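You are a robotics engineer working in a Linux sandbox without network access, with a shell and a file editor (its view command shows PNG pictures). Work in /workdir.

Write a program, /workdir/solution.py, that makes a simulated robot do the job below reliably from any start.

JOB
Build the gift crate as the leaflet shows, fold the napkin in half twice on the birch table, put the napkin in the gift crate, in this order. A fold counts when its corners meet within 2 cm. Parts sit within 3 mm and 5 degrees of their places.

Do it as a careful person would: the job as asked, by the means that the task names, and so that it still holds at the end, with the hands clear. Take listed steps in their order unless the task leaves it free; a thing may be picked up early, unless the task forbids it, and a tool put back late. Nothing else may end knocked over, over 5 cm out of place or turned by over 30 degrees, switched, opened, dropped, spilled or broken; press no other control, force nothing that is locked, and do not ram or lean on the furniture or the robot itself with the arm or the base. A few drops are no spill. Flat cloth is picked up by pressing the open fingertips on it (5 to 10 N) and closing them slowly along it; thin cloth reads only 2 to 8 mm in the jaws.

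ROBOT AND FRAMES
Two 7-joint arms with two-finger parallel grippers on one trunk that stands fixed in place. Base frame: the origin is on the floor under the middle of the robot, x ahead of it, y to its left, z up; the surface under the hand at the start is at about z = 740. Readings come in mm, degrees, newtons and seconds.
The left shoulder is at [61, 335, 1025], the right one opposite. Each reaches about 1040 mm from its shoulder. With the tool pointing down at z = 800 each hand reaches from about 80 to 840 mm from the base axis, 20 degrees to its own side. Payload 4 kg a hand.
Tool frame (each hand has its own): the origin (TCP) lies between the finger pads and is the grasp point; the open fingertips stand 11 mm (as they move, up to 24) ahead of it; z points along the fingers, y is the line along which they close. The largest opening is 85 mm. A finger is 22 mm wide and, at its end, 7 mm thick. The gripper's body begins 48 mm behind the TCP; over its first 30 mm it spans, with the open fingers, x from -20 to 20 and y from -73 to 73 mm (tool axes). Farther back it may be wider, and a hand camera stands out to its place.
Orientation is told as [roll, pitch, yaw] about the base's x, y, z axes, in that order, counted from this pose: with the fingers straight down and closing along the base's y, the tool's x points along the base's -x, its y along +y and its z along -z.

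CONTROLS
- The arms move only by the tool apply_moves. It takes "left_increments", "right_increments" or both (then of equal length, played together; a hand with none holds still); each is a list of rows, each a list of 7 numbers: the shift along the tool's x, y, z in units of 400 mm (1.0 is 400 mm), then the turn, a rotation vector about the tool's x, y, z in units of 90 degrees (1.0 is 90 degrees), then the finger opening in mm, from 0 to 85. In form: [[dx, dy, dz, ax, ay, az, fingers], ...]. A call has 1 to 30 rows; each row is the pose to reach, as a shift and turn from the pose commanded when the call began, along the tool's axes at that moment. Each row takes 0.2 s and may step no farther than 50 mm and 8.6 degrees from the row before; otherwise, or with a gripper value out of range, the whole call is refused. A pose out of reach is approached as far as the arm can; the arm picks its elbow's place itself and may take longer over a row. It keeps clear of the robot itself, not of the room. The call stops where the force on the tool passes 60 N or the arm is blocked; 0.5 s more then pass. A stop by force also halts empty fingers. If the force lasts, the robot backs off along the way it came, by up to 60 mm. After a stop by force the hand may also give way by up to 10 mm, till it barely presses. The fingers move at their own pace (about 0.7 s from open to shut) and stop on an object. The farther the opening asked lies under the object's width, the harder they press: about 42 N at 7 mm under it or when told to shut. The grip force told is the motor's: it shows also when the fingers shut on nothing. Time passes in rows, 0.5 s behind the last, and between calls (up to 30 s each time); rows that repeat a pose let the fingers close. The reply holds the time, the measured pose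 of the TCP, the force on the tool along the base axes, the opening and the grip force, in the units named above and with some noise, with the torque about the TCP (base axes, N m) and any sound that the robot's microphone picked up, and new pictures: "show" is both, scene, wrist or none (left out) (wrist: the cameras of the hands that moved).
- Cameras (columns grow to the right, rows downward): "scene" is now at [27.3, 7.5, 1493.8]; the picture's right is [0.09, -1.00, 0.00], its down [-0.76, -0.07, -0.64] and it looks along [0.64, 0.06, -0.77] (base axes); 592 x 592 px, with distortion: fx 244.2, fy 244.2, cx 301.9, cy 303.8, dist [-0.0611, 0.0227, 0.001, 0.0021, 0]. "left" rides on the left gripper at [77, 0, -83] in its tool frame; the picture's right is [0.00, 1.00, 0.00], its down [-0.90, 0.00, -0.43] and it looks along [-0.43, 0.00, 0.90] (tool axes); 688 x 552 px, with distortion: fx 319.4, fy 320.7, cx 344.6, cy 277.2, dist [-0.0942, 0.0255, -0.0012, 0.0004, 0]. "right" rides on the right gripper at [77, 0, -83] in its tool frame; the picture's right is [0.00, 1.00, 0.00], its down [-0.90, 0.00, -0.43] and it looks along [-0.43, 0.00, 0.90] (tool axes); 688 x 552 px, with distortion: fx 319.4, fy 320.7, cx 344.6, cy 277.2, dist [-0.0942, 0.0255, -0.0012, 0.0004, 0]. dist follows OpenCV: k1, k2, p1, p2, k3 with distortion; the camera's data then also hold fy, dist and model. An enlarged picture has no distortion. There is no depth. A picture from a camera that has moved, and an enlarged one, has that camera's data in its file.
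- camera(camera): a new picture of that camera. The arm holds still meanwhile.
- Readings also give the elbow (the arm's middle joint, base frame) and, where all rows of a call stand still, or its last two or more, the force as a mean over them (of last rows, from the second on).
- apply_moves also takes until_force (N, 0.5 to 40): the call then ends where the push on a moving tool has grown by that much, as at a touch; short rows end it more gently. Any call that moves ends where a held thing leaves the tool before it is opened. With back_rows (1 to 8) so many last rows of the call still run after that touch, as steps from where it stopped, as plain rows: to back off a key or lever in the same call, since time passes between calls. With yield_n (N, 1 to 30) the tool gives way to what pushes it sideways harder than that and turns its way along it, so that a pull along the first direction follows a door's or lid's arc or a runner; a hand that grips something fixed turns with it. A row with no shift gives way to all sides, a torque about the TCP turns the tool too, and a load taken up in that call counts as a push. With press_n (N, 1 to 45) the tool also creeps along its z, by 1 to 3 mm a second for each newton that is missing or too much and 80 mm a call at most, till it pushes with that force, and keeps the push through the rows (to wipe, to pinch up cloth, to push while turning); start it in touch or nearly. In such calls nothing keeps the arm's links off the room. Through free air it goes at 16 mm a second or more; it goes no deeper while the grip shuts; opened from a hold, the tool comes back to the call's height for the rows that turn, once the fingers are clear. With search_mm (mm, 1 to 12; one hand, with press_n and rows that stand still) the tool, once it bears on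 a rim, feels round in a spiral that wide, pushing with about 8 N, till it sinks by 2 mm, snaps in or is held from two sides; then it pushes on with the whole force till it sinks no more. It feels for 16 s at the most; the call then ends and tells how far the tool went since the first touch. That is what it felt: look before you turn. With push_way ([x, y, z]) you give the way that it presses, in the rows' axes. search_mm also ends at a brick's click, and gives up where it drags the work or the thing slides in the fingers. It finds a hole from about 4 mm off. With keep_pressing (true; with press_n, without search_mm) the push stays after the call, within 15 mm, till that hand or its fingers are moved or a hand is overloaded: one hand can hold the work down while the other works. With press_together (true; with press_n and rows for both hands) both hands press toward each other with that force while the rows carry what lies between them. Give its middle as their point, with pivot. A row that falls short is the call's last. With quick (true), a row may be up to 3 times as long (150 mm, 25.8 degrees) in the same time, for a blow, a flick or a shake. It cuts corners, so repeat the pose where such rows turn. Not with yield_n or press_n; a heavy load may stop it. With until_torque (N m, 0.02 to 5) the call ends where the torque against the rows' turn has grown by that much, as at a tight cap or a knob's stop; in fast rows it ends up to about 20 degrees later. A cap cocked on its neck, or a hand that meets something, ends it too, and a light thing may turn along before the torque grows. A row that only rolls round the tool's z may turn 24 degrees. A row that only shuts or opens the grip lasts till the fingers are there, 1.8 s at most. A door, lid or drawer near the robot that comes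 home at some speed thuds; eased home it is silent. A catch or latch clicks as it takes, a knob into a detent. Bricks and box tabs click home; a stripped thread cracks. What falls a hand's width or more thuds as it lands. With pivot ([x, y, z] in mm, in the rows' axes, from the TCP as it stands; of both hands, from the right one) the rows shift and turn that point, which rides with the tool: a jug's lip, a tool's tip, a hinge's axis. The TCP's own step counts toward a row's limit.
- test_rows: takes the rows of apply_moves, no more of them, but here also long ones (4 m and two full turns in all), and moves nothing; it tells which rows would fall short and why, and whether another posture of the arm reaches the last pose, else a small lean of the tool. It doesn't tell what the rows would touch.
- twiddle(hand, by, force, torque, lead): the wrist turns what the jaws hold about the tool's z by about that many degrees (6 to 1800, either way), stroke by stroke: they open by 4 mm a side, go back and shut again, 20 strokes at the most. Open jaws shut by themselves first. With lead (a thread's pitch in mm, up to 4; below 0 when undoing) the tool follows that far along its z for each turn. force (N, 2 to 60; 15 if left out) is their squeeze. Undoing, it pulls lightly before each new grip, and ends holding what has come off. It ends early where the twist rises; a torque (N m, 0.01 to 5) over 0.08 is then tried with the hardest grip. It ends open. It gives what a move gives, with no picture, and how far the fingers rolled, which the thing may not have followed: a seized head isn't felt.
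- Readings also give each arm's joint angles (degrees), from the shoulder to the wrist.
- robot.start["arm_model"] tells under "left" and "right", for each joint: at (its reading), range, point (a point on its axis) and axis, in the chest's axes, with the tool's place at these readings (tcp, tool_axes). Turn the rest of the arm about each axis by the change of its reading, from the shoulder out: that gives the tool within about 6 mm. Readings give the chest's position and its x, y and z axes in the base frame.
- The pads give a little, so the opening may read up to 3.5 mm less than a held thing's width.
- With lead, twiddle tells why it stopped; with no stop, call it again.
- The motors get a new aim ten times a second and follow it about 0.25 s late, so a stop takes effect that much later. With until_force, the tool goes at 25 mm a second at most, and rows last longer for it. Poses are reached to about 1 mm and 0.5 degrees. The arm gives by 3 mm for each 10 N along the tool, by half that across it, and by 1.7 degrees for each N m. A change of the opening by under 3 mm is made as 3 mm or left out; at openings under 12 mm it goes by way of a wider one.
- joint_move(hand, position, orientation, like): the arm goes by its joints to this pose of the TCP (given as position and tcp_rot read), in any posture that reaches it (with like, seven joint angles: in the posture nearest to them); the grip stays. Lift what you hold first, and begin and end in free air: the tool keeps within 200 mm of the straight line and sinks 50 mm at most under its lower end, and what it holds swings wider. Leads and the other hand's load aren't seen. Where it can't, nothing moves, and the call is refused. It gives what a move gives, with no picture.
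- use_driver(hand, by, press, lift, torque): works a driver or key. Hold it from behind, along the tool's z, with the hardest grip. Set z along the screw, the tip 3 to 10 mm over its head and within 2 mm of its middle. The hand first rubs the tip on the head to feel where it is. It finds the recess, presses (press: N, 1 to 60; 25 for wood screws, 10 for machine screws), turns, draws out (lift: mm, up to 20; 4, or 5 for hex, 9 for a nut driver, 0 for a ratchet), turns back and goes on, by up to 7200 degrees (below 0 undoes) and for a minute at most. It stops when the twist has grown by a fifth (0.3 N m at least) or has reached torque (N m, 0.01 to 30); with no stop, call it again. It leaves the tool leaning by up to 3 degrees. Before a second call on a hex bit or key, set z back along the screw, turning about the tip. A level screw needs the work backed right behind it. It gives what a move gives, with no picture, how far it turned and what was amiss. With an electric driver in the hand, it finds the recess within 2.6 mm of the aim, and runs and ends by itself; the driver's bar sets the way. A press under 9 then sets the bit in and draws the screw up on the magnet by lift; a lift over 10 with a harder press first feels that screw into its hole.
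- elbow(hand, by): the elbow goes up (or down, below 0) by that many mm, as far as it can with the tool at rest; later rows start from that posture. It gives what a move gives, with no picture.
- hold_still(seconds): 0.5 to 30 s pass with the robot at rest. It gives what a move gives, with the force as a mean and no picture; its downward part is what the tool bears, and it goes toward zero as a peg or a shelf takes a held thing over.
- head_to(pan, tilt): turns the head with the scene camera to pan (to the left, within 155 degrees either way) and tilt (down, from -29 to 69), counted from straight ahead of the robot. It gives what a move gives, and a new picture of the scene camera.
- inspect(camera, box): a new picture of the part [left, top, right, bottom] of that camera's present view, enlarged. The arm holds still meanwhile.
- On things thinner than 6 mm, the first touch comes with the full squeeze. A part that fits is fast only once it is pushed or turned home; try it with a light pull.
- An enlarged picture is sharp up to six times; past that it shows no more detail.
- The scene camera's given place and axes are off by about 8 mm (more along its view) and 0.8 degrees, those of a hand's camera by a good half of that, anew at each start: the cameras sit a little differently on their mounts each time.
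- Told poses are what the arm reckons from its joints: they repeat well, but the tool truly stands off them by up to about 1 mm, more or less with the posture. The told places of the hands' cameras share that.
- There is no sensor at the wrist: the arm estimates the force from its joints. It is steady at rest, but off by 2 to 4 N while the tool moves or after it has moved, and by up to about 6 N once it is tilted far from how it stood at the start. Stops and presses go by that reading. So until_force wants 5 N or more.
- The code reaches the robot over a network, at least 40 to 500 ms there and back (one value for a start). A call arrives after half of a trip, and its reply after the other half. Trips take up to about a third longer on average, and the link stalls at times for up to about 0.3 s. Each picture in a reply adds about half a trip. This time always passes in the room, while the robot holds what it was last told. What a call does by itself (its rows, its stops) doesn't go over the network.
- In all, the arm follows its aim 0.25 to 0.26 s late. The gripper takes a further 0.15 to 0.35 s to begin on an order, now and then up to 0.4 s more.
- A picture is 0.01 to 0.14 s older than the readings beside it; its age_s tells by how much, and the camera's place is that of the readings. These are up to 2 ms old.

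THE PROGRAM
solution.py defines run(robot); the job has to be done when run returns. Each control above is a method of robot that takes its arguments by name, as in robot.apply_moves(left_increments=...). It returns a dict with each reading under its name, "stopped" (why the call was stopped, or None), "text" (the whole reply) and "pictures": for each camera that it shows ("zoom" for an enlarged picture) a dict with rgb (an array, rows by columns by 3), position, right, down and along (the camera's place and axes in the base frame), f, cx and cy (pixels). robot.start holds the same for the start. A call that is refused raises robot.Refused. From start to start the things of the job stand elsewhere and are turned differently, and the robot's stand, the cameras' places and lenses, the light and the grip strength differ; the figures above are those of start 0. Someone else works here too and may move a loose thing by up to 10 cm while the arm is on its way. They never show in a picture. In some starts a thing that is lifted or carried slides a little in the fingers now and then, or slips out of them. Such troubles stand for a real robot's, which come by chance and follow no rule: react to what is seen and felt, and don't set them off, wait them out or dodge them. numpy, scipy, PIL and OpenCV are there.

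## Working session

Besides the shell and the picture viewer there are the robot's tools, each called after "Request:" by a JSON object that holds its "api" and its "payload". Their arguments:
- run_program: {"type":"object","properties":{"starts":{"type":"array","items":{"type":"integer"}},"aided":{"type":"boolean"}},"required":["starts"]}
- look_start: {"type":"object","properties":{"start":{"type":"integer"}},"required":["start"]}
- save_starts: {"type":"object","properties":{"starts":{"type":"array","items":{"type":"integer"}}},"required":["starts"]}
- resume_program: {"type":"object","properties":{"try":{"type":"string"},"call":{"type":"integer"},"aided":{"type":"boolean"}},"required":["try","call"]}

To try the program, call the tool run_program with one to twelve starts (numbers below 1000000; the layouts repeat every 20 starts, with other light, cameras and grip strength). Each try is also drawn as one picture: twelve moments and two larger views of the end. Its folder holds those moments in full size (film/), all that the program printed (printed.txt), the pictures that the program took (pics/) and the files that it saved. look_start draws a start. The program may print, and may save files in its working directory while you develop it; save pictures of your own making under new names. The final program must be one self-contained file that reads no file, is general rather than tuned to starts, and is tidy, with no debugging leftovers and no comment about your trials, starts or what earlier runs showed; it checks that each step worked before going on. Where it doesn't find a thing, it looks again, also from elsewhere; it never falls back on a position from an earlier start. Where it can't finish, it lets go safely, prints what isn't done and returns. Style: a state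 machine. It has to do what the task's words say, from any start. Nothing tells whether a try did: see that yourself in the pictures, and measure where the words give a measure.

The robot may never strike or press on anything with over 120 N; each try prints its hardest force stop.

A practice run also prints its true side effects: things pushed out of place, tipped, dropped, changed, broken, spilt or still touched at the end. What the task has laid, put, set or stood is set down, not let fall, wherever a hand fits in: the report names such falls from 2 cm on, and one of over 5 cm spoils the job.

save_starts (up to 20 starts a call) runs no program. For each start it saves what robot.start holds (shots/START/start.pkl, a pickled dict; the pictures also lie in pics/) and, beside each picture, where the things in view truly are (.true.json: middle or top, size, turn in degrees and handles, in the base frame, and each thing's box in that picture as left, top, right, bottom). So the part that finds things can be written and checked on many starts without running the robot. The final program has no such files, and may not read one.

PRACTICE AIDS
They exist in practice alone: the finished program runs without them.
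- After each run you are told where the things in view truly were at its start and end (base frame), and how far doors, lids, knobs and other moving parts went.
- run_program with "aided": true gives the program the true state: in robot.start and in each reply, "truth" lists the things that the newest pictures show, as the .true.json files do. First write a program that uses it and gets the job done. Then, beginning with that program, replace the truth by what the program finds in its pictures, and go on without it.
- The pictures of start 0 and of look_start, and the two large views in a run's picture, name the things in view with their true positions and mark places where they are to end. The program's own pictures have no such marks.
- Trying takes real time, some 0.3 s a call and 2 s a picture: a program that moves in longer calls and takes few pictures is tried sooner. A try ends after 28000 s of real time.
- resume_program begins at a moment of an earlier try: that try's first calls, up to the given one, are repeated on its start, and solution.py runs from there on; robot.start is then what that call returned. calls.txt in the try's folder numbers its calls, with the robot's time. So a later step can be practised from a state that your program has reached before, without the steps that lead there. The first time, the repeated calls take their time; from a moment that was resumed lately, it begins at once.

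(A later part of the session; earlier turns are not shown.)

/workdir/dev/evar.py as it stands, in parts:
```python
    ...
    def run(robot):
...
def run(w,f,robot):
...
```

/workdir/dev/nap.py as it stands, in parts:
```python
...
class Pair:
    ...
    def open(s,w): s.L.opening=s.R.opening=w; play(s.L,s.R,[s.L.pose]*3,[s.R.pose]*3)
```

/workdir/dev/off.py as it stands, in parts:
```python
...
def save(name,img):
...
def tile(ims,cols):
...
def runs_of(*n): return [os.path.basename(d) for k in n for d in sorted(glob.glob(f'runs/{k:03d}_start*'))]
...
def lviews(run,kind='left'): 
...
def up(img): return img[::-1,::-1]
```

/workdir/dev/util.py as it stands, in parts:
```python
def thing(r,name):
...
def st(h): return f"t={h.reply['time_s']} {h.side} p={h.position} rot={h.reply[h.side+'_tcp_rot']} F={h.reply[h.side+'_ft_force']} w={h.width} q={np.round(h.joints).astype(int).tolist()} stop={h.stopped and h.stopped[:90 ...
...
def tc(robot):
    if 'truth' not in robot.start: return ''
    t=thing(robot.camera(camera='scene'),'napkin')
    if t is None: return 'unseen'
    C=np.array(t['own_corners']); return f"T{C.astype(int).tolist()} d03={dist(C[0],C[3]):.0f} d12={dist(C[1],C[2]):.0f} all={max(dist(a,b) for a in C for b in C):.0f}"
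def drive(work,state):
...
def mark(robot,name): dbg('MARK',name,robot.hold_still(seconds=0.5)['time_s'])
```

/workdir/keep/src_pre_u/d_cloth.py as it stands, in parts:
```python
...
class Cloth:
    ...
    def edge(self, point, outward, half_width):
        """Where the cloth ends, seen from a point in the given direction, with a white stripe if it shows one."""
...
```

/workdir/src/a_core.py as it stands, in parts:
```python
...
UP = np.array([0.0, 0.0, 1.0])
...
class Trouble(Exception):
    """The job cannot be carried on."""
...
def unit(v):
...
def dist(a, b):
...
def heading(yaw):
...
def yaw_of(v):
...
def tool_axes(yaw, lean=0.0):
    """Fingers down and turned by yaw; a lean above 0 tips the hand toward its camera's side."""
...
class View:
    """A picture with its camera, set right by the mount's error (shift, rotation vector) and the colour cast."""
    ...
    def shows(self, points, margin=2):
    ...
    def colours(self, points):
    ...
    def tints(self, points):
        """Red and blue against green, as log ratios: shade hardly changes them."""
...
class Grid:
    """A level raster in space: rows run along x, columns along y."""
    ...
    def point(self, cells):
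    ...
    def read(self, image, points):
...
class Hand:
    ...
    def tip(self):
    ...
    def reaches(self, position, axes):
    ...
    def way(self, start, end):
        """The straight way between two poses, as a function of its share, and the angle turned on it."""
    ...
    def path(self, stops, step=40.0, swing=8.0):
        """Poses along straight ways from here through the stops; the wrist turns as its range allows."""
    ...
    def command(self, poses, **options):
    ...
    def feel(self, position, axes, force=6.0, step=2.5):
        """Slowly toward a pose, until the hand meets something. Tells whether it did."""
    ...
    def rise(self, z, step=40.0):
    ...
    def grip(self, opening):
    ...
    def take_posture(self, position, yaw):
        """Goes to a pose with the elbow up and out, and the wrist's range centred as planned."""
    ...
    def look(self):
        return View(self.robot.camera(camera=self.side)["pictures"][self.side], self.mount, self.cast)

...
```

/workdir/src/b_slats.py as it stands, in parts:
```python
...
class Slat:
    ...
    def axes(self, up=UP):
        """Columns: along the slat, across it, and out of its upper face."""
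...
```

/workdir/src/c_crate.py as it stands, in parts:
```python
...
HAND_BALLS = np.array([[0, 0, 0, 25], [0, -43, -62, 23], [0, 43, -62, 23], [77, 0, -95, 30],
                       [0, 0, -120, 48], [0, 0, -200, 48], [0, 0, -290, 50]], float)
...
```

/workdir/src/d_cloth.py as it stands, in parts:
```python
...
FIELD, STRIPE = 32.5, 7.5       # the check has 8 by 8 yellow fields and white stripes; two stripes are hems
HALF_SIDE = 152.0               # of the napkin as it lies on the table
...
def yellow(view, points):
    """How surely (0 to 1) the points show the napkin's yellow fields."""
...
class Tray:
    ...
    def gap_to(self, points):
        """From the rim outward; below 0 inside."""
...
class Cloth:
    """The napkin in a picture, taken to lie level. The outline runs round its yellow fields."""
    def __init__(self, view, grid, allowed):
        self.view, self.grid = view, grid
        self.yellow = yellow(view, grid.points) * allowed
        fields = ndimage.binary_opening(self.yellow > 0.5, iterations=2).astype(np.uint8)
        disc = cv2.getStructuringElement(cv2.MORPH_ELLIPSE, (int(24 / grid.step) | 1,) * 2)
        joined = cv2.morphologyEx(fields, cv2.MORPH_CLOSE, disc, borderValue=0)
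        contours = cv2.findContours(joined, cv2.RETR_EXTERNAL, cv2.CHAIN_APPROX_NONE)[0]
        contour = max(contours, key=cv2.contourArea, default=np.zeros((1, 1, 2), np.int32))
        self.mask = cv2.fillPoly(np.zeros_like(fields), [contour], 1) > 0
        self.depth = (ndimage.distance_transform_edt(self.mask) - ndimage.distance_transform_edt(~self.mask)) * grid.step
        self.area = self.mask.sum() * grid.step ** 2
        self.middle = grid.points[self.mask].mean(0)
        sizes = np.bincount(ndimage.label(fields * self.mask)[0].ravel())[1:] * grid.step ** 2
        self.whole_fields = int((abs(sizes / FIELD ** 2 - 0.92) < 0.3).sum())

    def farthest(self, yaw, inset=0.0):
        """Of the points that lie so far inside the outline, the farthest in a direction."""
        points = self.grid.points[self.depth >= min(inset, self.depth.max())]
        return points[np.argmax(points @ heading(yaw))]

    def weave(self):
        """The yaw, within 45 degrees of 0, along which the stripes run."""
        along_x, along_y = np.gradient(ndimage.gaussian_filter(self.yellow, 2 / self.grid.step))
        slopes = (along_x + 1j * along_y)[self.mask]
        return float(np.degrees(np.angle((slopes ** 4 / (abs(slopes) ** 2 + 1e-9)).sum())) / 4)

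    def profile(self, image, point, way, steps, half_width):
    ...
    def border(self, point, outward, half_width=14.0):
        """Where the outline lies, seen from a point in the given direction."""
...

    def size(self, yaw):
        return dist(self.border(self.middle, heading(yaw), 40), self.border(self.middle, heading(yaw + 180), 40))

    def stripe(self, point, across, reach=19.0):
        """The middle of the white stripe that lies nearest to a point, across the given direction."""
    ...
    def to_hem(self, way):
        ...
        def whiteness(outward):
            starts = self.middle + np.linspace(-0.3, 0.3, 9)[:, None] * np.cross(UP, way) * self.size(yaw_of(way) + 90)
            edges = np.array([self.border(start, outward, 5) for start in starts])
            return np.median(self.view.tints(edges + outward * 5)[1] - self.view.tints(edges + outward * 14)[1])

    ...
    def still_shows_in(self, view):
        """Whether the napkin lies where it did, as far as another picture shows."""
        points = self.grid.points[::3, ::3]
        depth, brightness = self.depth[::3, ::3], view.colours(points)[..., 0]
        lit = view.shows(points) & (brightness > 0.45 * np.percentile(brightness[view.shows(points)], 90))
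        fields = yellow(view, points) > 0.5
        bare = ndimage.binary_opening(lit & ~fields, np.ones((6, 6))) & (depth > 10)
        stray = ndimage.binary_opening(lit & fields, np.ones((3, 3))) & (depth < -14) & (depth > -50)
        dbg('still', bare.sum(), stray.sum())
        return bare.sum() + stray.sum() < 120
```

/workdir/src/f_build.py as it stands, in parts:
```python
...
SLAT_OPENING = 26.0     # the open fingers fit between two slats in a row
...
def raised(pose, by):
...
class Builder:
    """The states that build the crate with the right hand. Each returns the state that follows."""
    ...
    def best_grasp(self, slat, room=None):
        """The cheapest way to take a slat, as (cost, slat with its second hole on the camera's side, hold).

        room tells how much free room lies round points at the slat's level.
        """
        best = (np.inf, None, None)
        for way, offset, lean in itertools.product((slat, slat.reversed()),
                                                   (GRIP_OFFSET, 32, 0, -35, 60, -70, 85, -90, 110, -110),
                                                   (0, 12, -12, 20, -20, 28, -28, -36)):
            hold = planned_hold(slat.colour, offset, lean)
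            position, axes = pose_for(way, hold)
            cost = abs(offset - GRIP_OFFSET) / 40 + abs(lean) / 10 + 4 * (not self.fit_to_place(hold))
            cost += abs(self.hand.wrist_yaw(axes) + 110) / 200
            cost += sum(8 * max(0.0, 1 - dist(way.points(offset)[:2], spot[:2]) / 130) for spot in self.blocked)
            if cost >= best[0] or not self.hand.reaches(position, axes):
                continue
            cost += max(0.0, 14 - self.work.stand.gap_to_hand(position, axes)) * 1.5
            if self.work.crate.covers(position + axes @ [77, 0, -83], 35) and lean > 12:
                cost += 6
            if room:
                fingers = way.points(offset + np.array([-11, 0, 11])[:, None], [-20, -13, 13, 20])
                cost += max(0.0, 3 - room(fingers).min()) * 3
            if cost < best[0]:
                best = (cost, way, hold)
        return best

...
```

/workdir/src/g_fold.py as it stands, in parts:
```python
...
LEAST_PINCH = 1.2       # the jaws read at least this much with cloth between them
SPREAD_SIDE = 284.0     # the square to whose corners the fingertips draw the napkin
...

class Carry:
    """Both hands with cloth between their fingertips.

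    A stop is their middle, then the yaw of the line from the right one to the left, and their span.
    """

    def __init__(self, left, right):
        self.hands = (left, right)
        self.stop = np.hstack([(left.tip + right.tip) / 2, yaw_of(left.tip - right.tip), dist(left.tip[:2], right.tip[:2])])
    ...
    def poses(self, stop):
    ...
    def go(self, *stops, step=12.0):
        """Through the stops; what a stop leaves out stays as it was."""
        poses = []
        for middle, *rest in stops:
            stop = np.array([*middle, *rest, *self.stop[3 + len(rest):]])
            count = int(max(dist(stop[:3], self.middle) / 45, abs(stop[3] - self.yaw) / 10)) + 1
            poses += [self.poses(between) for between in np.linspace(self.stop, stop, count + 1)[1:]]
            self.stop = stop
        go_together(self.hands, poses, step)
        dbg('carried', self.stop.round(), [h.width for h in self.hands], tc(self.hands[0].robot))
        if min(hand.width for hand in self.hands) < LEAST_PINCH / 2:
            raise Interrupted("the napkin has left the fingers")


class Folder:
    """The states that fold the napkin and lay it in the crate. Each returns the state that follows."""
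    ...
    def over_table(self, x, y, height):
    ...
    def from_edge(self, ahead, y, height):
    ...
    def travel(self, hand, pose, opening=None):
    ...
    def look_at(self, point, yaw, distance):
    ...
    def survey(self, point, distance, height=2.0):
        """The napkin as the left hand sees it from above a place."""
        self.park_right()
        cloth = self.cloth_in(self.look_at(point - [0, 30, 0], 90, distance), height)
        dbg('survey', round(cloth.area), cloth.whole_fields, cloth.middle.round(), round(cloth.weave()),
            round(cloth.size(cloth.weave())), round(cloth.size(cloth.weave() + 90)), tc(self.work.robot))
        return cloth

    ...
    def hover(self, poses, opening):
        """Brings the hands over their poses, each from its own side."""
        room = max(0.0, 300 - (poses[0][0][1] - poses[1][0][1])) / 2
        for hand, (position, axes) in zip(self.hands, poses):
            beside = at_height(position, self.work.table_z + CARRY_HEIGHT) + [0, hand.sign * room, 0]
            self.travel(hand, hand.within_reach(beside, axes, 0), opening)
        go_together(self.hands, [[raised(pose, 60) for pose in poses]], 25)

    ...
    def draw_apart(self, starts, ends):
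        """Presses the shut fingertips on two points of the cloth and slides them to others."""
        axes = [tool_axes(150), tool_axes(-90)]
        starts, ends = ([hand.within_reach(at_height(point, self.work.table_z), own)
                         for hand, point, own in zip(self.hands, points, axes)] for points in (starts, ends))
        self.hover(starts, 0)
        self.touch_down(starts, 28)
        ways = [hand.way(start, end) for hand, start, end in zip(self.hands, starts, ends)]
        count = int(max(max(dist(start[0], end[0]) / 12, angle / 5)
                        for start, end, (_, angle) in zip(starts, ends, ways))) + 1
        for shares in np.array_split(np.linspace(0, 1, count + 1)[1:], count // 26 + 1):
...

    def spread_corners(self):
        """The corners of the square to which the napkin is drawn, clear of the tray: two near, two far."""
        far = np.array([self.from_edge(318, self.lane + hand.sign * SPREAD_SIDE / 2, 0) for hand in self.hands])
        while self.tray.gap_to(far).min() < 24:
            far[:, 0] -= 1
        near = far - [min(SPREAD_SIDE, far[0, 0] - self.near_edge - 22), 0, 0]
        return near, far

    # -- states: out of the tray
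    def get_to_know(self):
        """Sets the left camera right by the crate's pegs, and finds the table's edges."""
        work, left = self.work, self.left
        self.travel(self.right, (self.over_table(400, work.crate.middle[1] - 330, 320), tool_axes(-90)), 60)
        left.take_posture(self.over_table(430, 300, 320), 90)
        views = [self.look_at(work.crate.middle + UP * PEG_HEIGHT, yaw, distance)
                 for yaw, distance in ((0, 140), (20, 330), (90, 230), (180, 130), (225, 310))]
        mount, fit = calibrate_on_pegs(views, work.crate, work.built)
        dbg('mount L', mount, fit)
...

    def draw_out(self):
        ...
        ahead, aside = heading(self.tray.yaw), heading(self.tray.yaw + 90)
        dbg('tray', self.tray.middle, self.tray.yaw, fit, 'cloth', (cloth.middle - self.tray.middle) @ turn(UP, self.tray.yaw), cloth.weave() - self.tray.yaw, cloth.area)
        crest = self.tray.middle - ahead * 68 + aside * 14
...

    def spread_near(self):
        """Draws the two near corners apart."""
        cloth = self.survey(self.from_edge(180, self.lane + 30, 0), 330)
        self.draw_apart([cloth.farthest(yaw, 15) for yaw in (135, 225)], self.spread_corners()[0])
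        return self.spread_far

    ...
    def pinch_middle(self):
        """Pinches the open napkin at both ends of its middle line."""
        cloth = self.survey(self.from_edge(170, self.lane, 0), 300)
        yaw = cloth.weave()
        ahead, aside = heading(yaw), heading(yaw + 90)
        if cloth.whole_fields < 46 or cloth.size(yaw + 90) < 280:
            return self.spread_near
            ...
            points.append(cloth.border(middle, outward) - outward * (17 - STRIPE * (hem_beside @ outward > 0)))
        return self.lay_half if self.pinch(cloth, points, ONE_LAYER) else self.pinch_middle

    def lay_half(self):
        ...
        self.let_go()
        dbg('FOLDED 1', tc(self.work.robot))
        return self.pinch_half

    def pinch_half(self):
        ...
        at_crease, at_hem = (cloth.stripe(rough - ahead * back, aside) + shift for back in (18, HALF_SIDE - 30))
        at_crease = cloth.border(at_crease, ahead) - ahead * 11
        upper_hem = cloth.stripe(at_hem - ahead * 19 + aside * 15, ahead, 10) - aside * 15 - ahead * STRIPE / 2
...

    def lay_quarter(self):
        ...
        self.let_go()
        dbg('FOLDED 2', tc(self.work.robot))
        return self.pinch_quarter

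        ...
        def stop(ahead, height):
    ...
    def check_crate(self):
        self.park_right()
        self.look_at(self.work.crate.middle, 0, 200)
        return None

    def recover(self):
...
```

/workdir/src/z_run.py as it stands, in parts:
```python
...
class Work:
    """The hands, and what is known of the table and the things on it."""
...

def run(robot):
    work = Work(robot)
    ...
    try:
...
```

View /workdir/v/b.png

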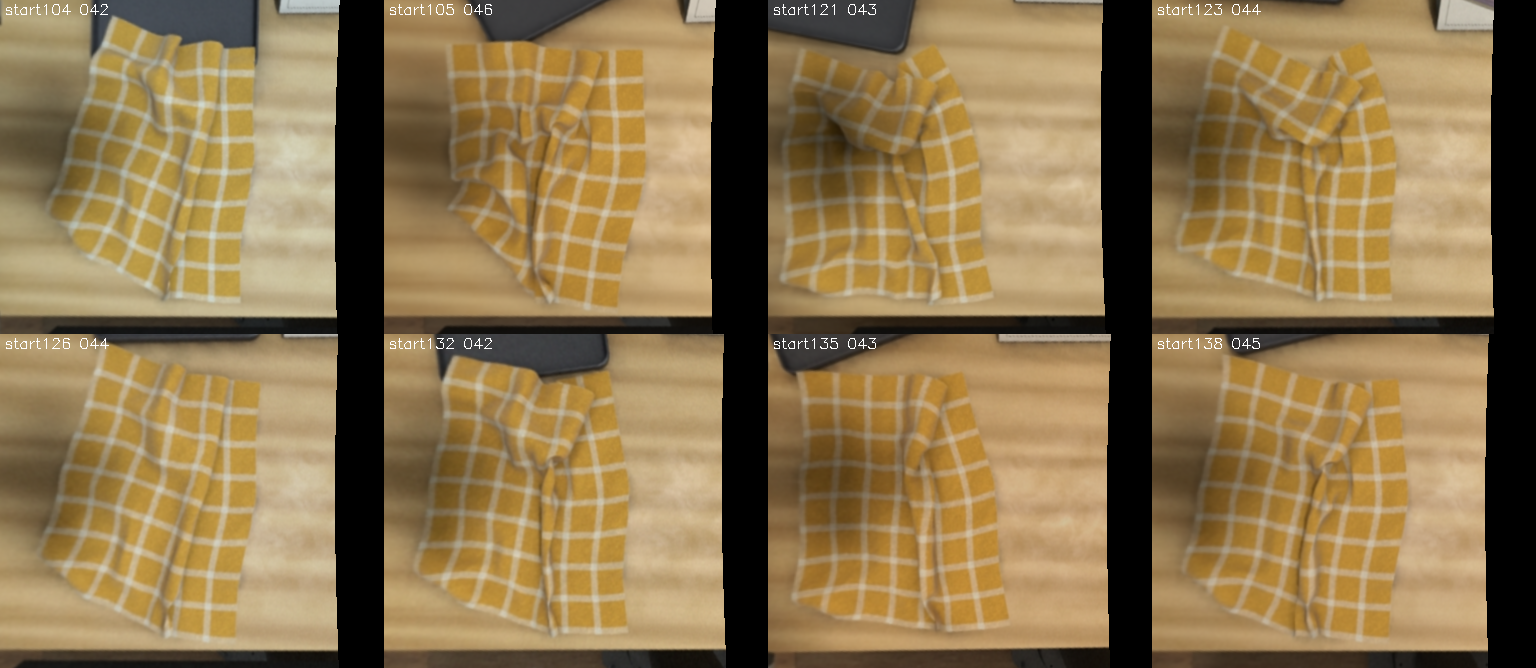

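View /workdir/v/a.png

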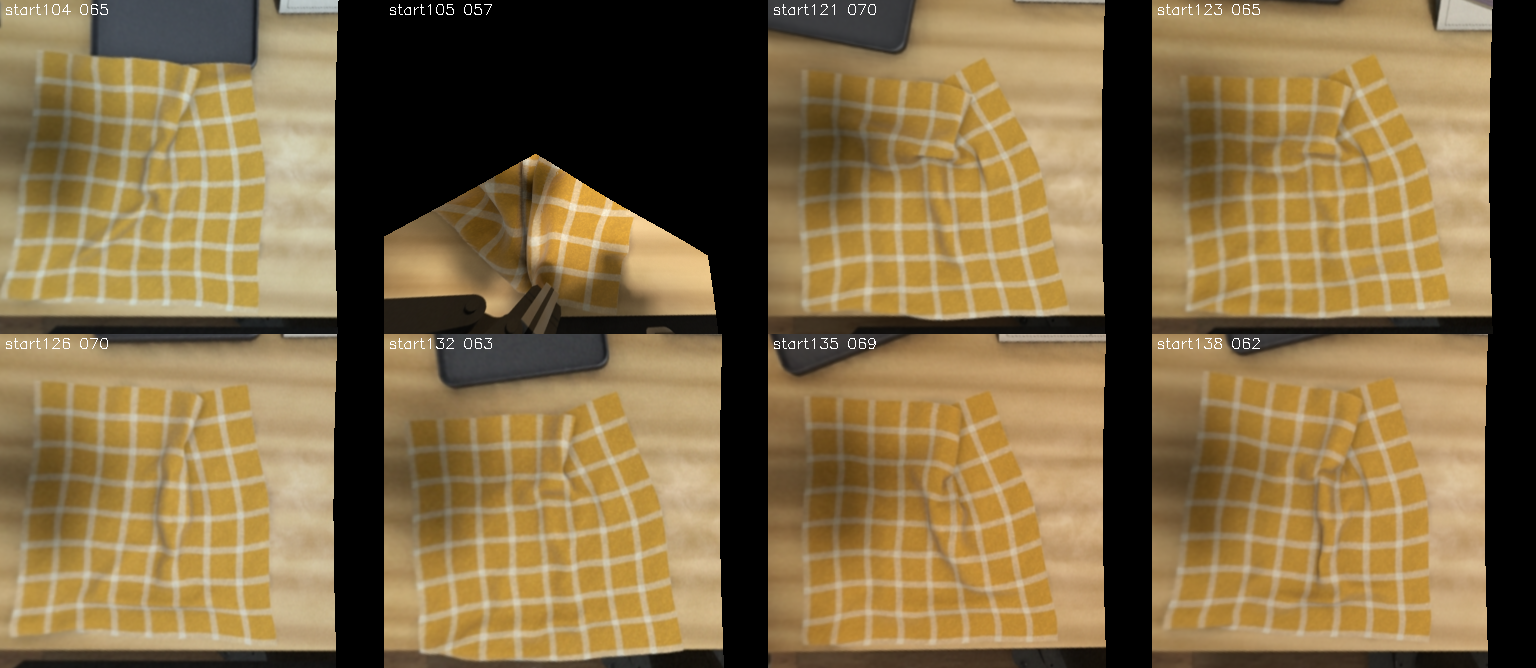

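```bash
cd /workdir; cat > dev/t14.py <<'E'
exec(open('dev/off.py').read())
ims=[]
for r in ('083_start126','083_start123','083_start135','083_start132'):
    e=[float(x) for x in re.search(r'edges (.*)',open(f'runs/{r}/log.txt').read()).group(1).split()]
    V=lviews(r); a,b=V[-2:]; g=Grid((e[0]+50,e[2]-260),(e[0]+330,e[2]+140),744,1.0)
    s=b.shows(g.points); im=b.colours(g.points)*s[...,None]; red,blue=b.tints(g.points)
    ims+=[up(a.colours(g.points)),up(im),up(np.clip(-blue*255,0,255)*s)]
save('v/a.png',tile(ims,3))
E
rm -f v/a.png; python3 dev/t14.py
```

```text
(no output)
```

View /workdir/v/a.png

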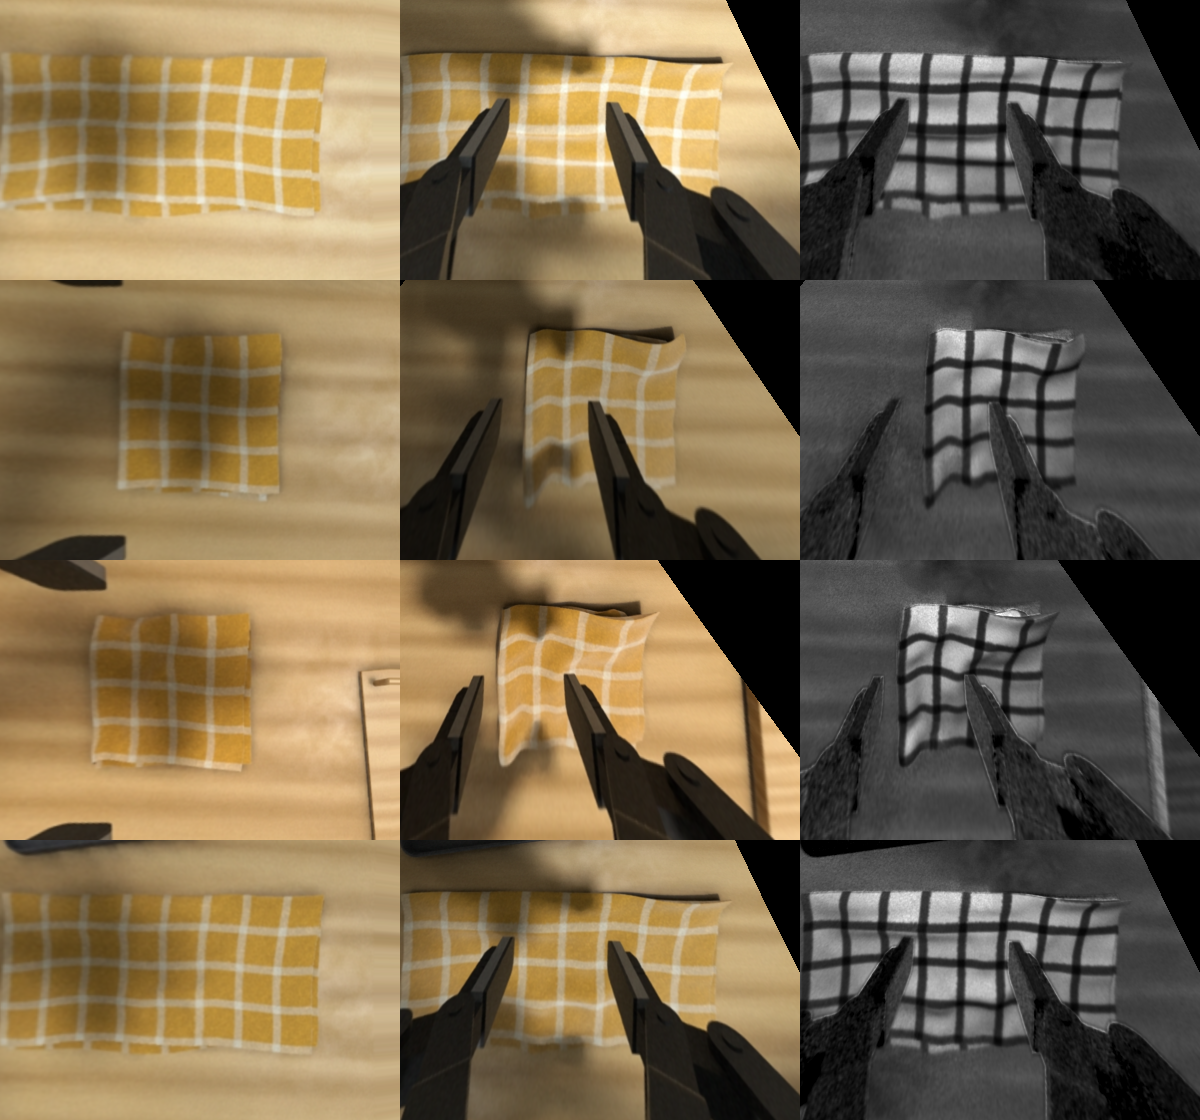

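```bash
cd /workdir; python3 - <<'E'
s=open('src/d_cloth.py').read()
s=s.replace('''        sizes = np.bincount(ndimage.label(fields * self.mask)[0].ravel())[1:] * grid.step ** 2
        self.whole_fields = int((abs(sizes / FIELD ** 2 - 0.92) < 0.3).sum())

    def farthest(self, yaw, inset=0.0):
        """Of the points that lie so far inside the outline, the farthest in a direction."""
        points = self.grid.points[self.depth >= min(inset, self.depth.max())]
        return points[np.argmax(points @ heading(yaw))]

    def weave(self):
        """The yaw, within 45 degrees of 0, along which the stripes run."""
        along_x, along_y = np.gradient(ndimage.gaussian_filter(self.yellow, 2 / self.grid.step))
        slopes = (along_x + 1j * along_y)[self.mask]
        return float(np.degrees(np.angle((slopes ** 4 / (abs(slopes) ** 2 + 1e-9)).sum())) / 4)
''','''        self.yaw = self.weave()
        self.ahead, self.aside = heading(self.yaw), heading(self.yaw + 90)
        _, _, boxes, middles = cv2.connectedComponentsWithStats(fields * self.mask, connectivity=4)
        sizes = boxes[:, cv2.CC_STAT_AREA] * (grid.step / FIELD) ** 2
        self.fields = self.lattice(grid.point(middles[(sizes > 0.5) & (sizes < 1.3), ::-1]))
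        self.count = int(np.isfinite(self.fields[..., 0]).sum())

    def weave(self):
        """The yaw, within 45 degrees of 0, along which the stripes run."""
        along_x, along_y = np.gradient(ndimage.gaussian_filter(self.yellow, 2 / self.grid.step))
        slopes = (along_x + 1j * along_y)[self.mask]
        return float(np.degrees(np.angle((slopes ** 4 / (abs(slopes) ** 2 + 1e-9)).sum())) / 4)

    def lattice(self, middles):
        """The fields' middles in rows (away from the robot) and columns (to its left); NaN where none fits in."""
        best = {}
        for first in np.argsort(np.linalg.norm(middles - self.middle, axis=1))[:6]:
            found, queue = {(0, 0): first}, [(0, 0)]
            for row, column in queue:
                for more_rows, more_columns in ((1, 0), (-1, 0), (0, 1), (0, -1)):
                    cell = (row + more_rows, column + more_columns)
                    expected = middles[found[row, column]] + 38 * (more_rows * self.ahead + more_columns * self.aside)
                    gaps = np.linalg.norm(middles - expected, axis=1)
                    if cell not in found and gaps.min() < 11 and gaps.argmin() not in found.values():
                        found[cell] = gaps.argmin()
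                        queue.append(cell)
            best = max(best, found, key=len)
        fields = np.full((41, 41, 3), np.nan)
        for (row, column), k in best.items():
            fields[row + 20, column + 20] = middles[k]
        seen = np.isfinite(fields[..., 0])
        return fields[seen.sum(1) >= 3][:, seen.sum(0) >= 2]

    def farthest(self, yaw, inset, least_x=0.0):
        """Of the points that lie so far inside the outline, the farthest in a direction."""
        points = self.grid.points[self.depth >= min(inset, self.depth.max())]
        points = points[points[:, 0] >= min(least_x, points[:, 0].max())]
        return points[np.argmax(points @ heading(yaw))]
''')
s=s.replace('''        points = self.grid.points[::3, ::3]
        depth, brightness = self.depth[::3, ::3], view.colours(points)[..., 0]
        lit = view.shows(points) & (brightness > 0.45 * np.percentile(brightness[view.shows(points)], 90))
        fields = yellow(view, points) > 0.5
        bare = ndimage.binary_opening(lit & ~fields, np.ones((6, 6))) & (depth > 10)
        stray = ndimage.binary_opening(lit & fields, np.ones((3, 3))) & (depth < -14) & (depth > -50)
''','''        points, depth = self.grid.points[::3, ::3], self.depth[::3, ::3]
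        brightness, fields = view.colours(points)[..., 0], yellow(view, points)
        clear = view.shows(points) & (unit(view.position - points)[..., 2] > 0.6)
        clear &= brightness > 0.45 * np.percentile(brightness[clear], 90)
        bare = ndimage.binary_opening(clear & (fields < 0.1), np.ones((6, 6))) & (depth > 10)
        stray = ndimage.binary_opening(clear & (fields > 0.5), np.ones((3, 3))) & (depth < -14) & (depth > -50)
''')
s=s.replace("return bare.sum() + stray.sum() < 120","return bare.sum() + stray.sum() < 80")
s=s.replace('''    def size(self, yaw):
        return dist(self.border(self.middle, heading(yaw), 40), self.border(self.middle, heading(yaw + 180), 40))
''','''    def size(self, way):
        return dist(self.border(self.middle, way, 40), self.border(self.middle, -way, 40))
''').replace("self.size(yaw_of(way) + 90)","self.size(np.cross(UP, way))")
open('src/d_cloth.py','w').write(s)

s=open('src/g_fold.py').read()
s=s.replace('''        dbg('survey', round(cloth.area), cloth.whole_fields, cloth.middle.round(), round(cloth.weave()),
            round(cloth.size(cloth.weave())), round(cloth.size(cloth.weave() + 90)), tc(self.work.robot))''',
'''        dbg('survey', round(cloth.area), cloth.count, cloth.fields.shape[:2], cloth.middle.round(), round(cloth.yaw), round(cloth.size(cloth.ahead)), round(cloth.size(cloth.aside)), tc(self.work.robot))''')
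s=s.replace('''        while self.tray.gap_to(far).min() < 24:
            far[:, 0] -= 1
        near = far - [min(SPREAD_SIDE, far[0, 0] - self.near_edge - 22), 0, 0]
        return near, far
''','''        while self.tray.gap_to(np.linspace(*far, 30)).min() < 24:
            far[:, 0] -= 1
        return far - [SPREAD_SIDE, 0, 0], far
''')
s=s.replace('''        """Draws the two near corners apart."""
        cloth = self.survey(self.from_edge(180, self.lane + 30, 0), 330)
        self.draw_apart([cloth.farthest(yaw, 15) for yaw in (135, 225)], self.spread_corners()[0])
''','''        """Draws the two near corners apart; where room is short, they go over the table's edge."""
        cloth = self.survey(self.from_edge(180, self.lane + 30, 0), 330)
        ends = self.spread_corners()[0]
        overhang = max(0.0, self.near_edge + 22 - ends[0, 0])
        self.draw_apart([cloth.farthest(yaw, 15, cloth.farthest(yaw, 15)[0] + overhang) for yaw in (115, 235)],
                        ends + [overhang, 0, 0])
''')
s=s.replace("cloth.weave() - self.tray.yaw","cloth.yaw - self.tray.yaw")
a=s.index("        yaw = cloth.weave()\n        ahead, aside = heading(yaw), heading(yaw + 90)\n        if cloth.whole_fields"); b=s.index("        return self.lay_half if")
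s=s[:a]+'''        rows, columns = cloth.fields.shape[:2]
        hangs_over = cloth.border(cloth.middle, -cloth.ahead)[0] < self.near_edge + 12
        if columns != 8 or not 8 - hangs_over <= rows <= 8 or cloth.count < 46:
            return self.spread_near
        on_stripe = cloth.fields[-5:-3].mean(0)
        on_stripe = on_stripe[np.isfinite(on_stripe[:, 0])]
        if len(on_stripe) < 6:
            return self.spread_near
        to_hem = -cloth.ahead if hangs_over else cloth.to_hem(cloth.ahead)
        hem_beside, points = cloth.to_hem(cloth.aside), []
        for rough, outward in ((on_stripe[-1], cloth.aside), (on_stripe[0], -cloth.aside)):
            middle = cloth.stripe(cloth.border(rough, outward) - outward * FIELD / 2, cloth.ahead) + to_hem * STRIPE / 2
            points.append(cloth.border(middle, outward) - outward * (17 - STRIPE * (hem_beside @ outward > 0)))
'''+s[b:]
a=s.index("        yaw = cloth.weave()\n        ahead, aside = heading(yaw), heading(yaw + 90)\n        crease ="); b=s.index("        at_crease = cloth.border(at_crease")
s=s[:a]+'''        ahead, aside = cloth.ahead, cloth.aside
        if cloth.fields.shape[1] != 8 or cloth.count < 27:
            raise Trouble("the half is untidy")
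        rough = cloth.border(np.nanmean(cloth.fields[:, 3:5].mean(1), 0), ahead)
        shift = cloth.to_hem(aside) * STRIPE / 2
        at_crease, at_hem = (cloth.stripe(rough - ahead * back, aside) + shift for back in (18, HALF_SIDE - 30))
'''+s[b:]
s=s.replace('''        yaw = cloth.weave()
        ahead, aside = heading(yaw), heading(yaw + 90)
        inside =''','''        ahead, aside = cloth.ahead, cloth.aside
        inside =''')
s=s.replace('''        room = max(0.0, 300 - (poses[0][0][1] - poses[1][0][1])) / 2
''','''        room = max(0.0, 300 - (poses[0][0][1] - poses[1][0][1])) / 2
        dbg('hands gap', gap_between(*poses))
''')
s=s.replace('''        self.hover(starts, 0)
''','''        if gap_between(*starts) < 0:
            raise Trouble("the corners lie too close together")
        self.hover(starts, 0)
''')
s=s.replace('''class Carry:''','''def gap_between(first, second):
    """The least room between two hands at these poses."""
    a, b = (position + HAND_BALLS[:, :3] @ axes.T for position, axes in (first, second))
    return float((np.linalg.norm(a[:, None] - b, axis=-1) - HAND_BALLS[:, 3] - HAND_BALLS[:, 3:]).min())


class Carry:''')
open('src/g_fold.py','w').write(s)
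E
cat > dev/t15.py <<'E'
exec(open('dev/off.py').read())
def dbg(*a): print(*a,end=' | ')
for r in runs_of(83):
    e=[float(x) for x in re.search(r'edges (.*)',open(f'runs/{r}/log.txt').read()).group(1).split()]
    V=lviews(r); g=Grid((e[0]-30,e[2]-260),(e[0]+400,e[2]+240),743,1.0); print('\n',r,end=' ')
    for k in [10,12,len(V)-2]:
        if k+1>=len(V): continue
        c=Cloth(V[k],g,np.ones(g.shape,bool)); print(c.fields.shape[:2],c.count,end=' '); c.still_shows_in(V[k+1])
        for sh in ([25,0,0],[0,25,0],[-25,0,0],[0,-25,0]):
            b=V[k+1]; b.position=b.position+sh; old=dbg
            def dbg(*a): print(a[1]+a[2],end=' ')
            c.still_shows_in(b); b.position=b.position-sh; dbg=old
E
python3 dev/t15.py
```

```text
 083_start104 (8, 8) 61 still 0 0 | 293 313 169 241 (4, 8) 28 still 136 0 | 135 320 225 217 (4, 8) 28 still 184 0 | 169 293 252 184 
 083_start105 (6, 6) 28 still 0 0 | 5 141 20 57 
 083_start121 (8, 8) 63 still 0 0 | 276 301 171 275 (4, 8) 32 still 0 0 | 66 126 233 89 (4, 8) 32 still 0 0 | 58 135 236 92 
 083_start123 (8, 8) 64 still 0 0 | 271 233 250 348 (4, 8) 32 still 0 0 | 147 120 122 86 (4, 4) 16 still 14 0 | 105 122 123 154 
 083_start126 (8, 8) 64 still 0 0 | 261 300 246 356 (4, 8) 32 still 126 0 | 296 218 305 192 (4, 8) 32 still 85 0 | 372 177 308 96 
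 083_start132 (8, 8) 63 still 0 0 | 312 292 151 350 (4, 8) 32 still 0 0 | 158 143 211 137 (4, 8) 32 still 0 0 | 148 136 211 76 
 083_start135 (8, 8) 64 still 0 0 | 296 282 234 304 (4, 8) 32 still 0 1 | 226 101 43 108 (4, 4) 16 still 151 0 | 247 240 212 314 
 083_start138 (8, 8) 64 still 0 0 | 279 291 256 383 (4, 8) 32 still 0 0 | 189 148 248 98 (4, 8) 32 still 36 0 | 202 149 253 81 
```

```bash
cd /workdir; python3 - <<'E'
s=open('src/d_cloth.py').read()
a=s.index("        points, depth = self.grid.points[::3"); b=s.index("        dbg('still'")
s=s[:a]+'''        points, depth = self.grid.points[::3, ::3], self.depth[::3, ::3]
        brightness, blue = view.colours(points)[..., 0], view.tints(points)[1]
        clear = view.shows(points) & (unit(view.position - points)[..., 2] > 0.6) & (depth > -50)
        clear &= brightness > 0.45 * np.percentile(np.append(brightness[clear], 0), 90)
        wood = np.percentile(np.append(blue[clear & (depth < -14)], -0.2), 70)
        bare = ndimage.binary_opening(clear & (blue > wood - 0.07), np.ones((6, 6))) & (depth > 10)
        stray = ndimage.binary_opening(clear & (yellow(view, points) > 0.5), np.ones((3, 3))) & (depth < -14)
'''+s[b:]
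s=s.replace("stray.sum() < 80","stray.sum() < 50")
open('src/d_cloth.py','w').write(s)
E
python3 dev/t15.py
```

```text
 083_start104 (8, 8) 61 still 0 0 | 291 313 151 238 (4, 8) 28 still 0 0 | 40 109 85 7 (4, 8) 28 still 0 0 | 34 64 111 7 
 083_start105 (6, 6) 28 still 0 0 | 5 133 20 53 
 083_start121 (8, 8) 63 still 0 0 | 270 301 171 250 (4, 8) 32 still 0 0 | 66 91 233 33 (4, 8) 32 still 0 0 | 58 96 236 38 
 083_start123 (8, 8) 64 still 0 0 | 265 233 207 342 (4, 8) 32 still 0 0 | 147 53 114 15 (4, 4) 16 still 0 0 | 103 32 86 85 
 083_start126 (8, 8) 64 still 0 0 | 261 300 185 298 (4, 8) 32 still 0 0 | 144 105 189 18 (4, 8) 32 still 0 0 | 180 95 187 18 
 083_start132 (8, 8) 63 still 0 0 | 303 292 151 286 (4, 8) 32 still 0 0 | 158 83 199 24 (4, 8) 32 still 0 0 | 146 82 200 25 
 083_start135 (8, 8) 64 still 0 0 | 288 282 220 265 (4, 8) 32 still 0 1 | 228 17 28 85 (4, 4) 16 still 0 0 | 106 41 29 81 
 083_start138 (8, 8) 64 still 0 0 | 277 291 211 340 (4, 8) 32 still 0 0 | 135 93 221 38 (4, 8) 32 still 0 0 | 133 90 238 29 
```

```bash
cd /workdir; python3 - <<'E'
s=open('src/d_cloth.py').read()
s=s.replace("stray.sum() < 50","stray.sum() < 25")
open('src/d_cloth.py','w').write(s)
s=open('src/z_run.py').read()
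s=s[:s.index('def run(robot):')].rstrip()+'''

    def make_ready(self):
        """Brings the left hand out of the way and the right arm into its working posture."""
        self.left.rise(1060)
        self.left.go((np.array([400, 420, 1080.0]), tool_axes(40)))
        self.right.rise(1060)
        self.right.take_posture(np.array([450, -380, 1060.0]), -90)
        return Builder(self, Folder(self).get_to_know).get_to_know

    def recover(self):
        return self.make_ready

    def let_go_safely(self):
        """Sets down what the hands hold, opens them and lifts them."""
        holding = [hand for hand in (self.left, self.right) if hand.opening == 0 and hand.width > LEAST_PINCH]
        for hand in holding * 3:
            if not hand.stopped:
                hand.feel(hand.position - UP * np.clip(hand.tip[2] - self.table_z - 4, 0, 120), hand.axes)
        for hand in holding:
            hand.grip(SLAT_OPENING)
        for hand in (self.left, self.right):
            hand.command(hand.path([raised(hand.pose, max(0.0, self.table_z + 130 - hand.position[2]))], 20))


def run(robot):
    work = Work(robot)
    state = work.make_ready
    try:
        while state:
            work.visits[state.__name__] += 1
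            if work.visits[state.__name__] > 8:
                raise Trouble(f"{state.__name__} keeps failing")
            try:
                dbg('-', state.__name__)
                state = state()
            except (Interrupted, robot.Refused) as why:
                dbg('INTERRUPTED', why, st(work.right))
                state = state.__self__.recover
        print("The crate is built and the folded napkin lies in it.")
    except Trouble as trouble:
        dbg('TROUBLE', trouble)
        work.let_go_safely()
        print(f"Not finished: {trouble}; {work.progress}.")
'''
open('src/z_run.py','w').write(s)
s=open('src/f_build.py').read()
s=s.replace('''            if cost >= best[0] or not self.hand.reaches(position, axes):
                continue
''','''            tried = any(dist(way.points(offset)[:2], spot[:2]) < 25 for spot in self.blocked)
            if tried or cost >= best[0] or not self.hand.reaches(position, axes):
                continue
''')
open('src/f_build.py','w').write(s)
s=open('src/g_fold.py').read()
s=s.replace("work.crate, work.built)","work.crate, BUILT)")
s=s.replace("dbg('FOLDED 1', tc(self.work.robot))","dbg('FOLDED 1')").replace("dbg('FOLDED 2', tc(self.work.robot))","dbg('FOLDED 2')")
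s=s.replace("round(cloth.size(cloth.aside)), tc(self.work.robot))","round(cloth.size(cloth.aside)), tl())")
s=s.replace("dbg('carried', self.stop.round(), [h.width for h in self.hands], tc(self.hands[0].robot))","dbg('carried', self.stop.round(), [h.width for h in self.hands], tc(self.hands[0].robot) if self.stop[2] > 800 else '')")
s=s.replace('''        work, left = self.work, self.left
        self.travel(self.right, (self.over_table(400, work.crate.middle[1] - 330''','''        work, left = self.work, self.left
        mark(work.robot, 'built')
        self.travel(self.right, (self.over_table(400, work.crate.middle[1] - 330''')
s=s.replace('''        cloth = self.survey(self.from_edge(170, self.lane, 0), 300)
''','''        cloth = self.survey(self.from_edge(170, self.lane, 0), 300)
        mark(self.work.robot, 'flat')
''')
s=s.replace('''        self.look_at(self.work.crate.middle, 0, 200)
''','''        self.look_at(self.work.crate.middle, 0, 200)
        dbg('END', tl())
''')
s+="\nBUILT = 10\n"
open('src/g_fold.py','w').write(s)
s=open('src/a_core.py').read()
s=s.replace('''        return View(self.robot.camera(camera=self.side)["pictures"][self.side], self.mount, self.cast)''',
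'''        return View(seen(self.robot.camera(camera=self.side))["pictures"][self.side], self.mount, self.cast)''')
open('src/a_core.py','w').write(s)
s=open('dev/util.py').read()
s=s.replace('''    t=thing(robot.camera(camera='scene'),'napkin')
    if t is None: return 'unseen'
''','''    seen(robot.camera(camera='scene')); return tl()
LAST={}
def seen(r):
    LAST['r']=r; return r
def tl():
    t=thing(LAST['r'],'napkin')
    if t is None: return 'unseen'
''')
open('dev/util.py','w').write(s)
E
grep -n "seen" src/c_crate.py src/b_slats.py src/f_build.py | head -3; sed -i 's/View(seen(self/View(_seen(self/' src/a_core.py; sed -i 's/def seen(r)/def _seen(r)/; s/    seen(robot.camera/    _seen(robot.camera/' dev/util.py; echo > dev/none.py; bash dev/mk none
```

```text
src/c_crate.py:46:    seen = view.shows(grid.points)
src/c_crate.py:47:    light = colours.sum(-1) > 0.45 * np.percentile(colours.sum(-1)[seen], 80)
src/c_crate.py:48:    wood = (seen & light & (red > -0.1) & (red < 0.27) & (blue < -0.07)).astype(np.float32)
```

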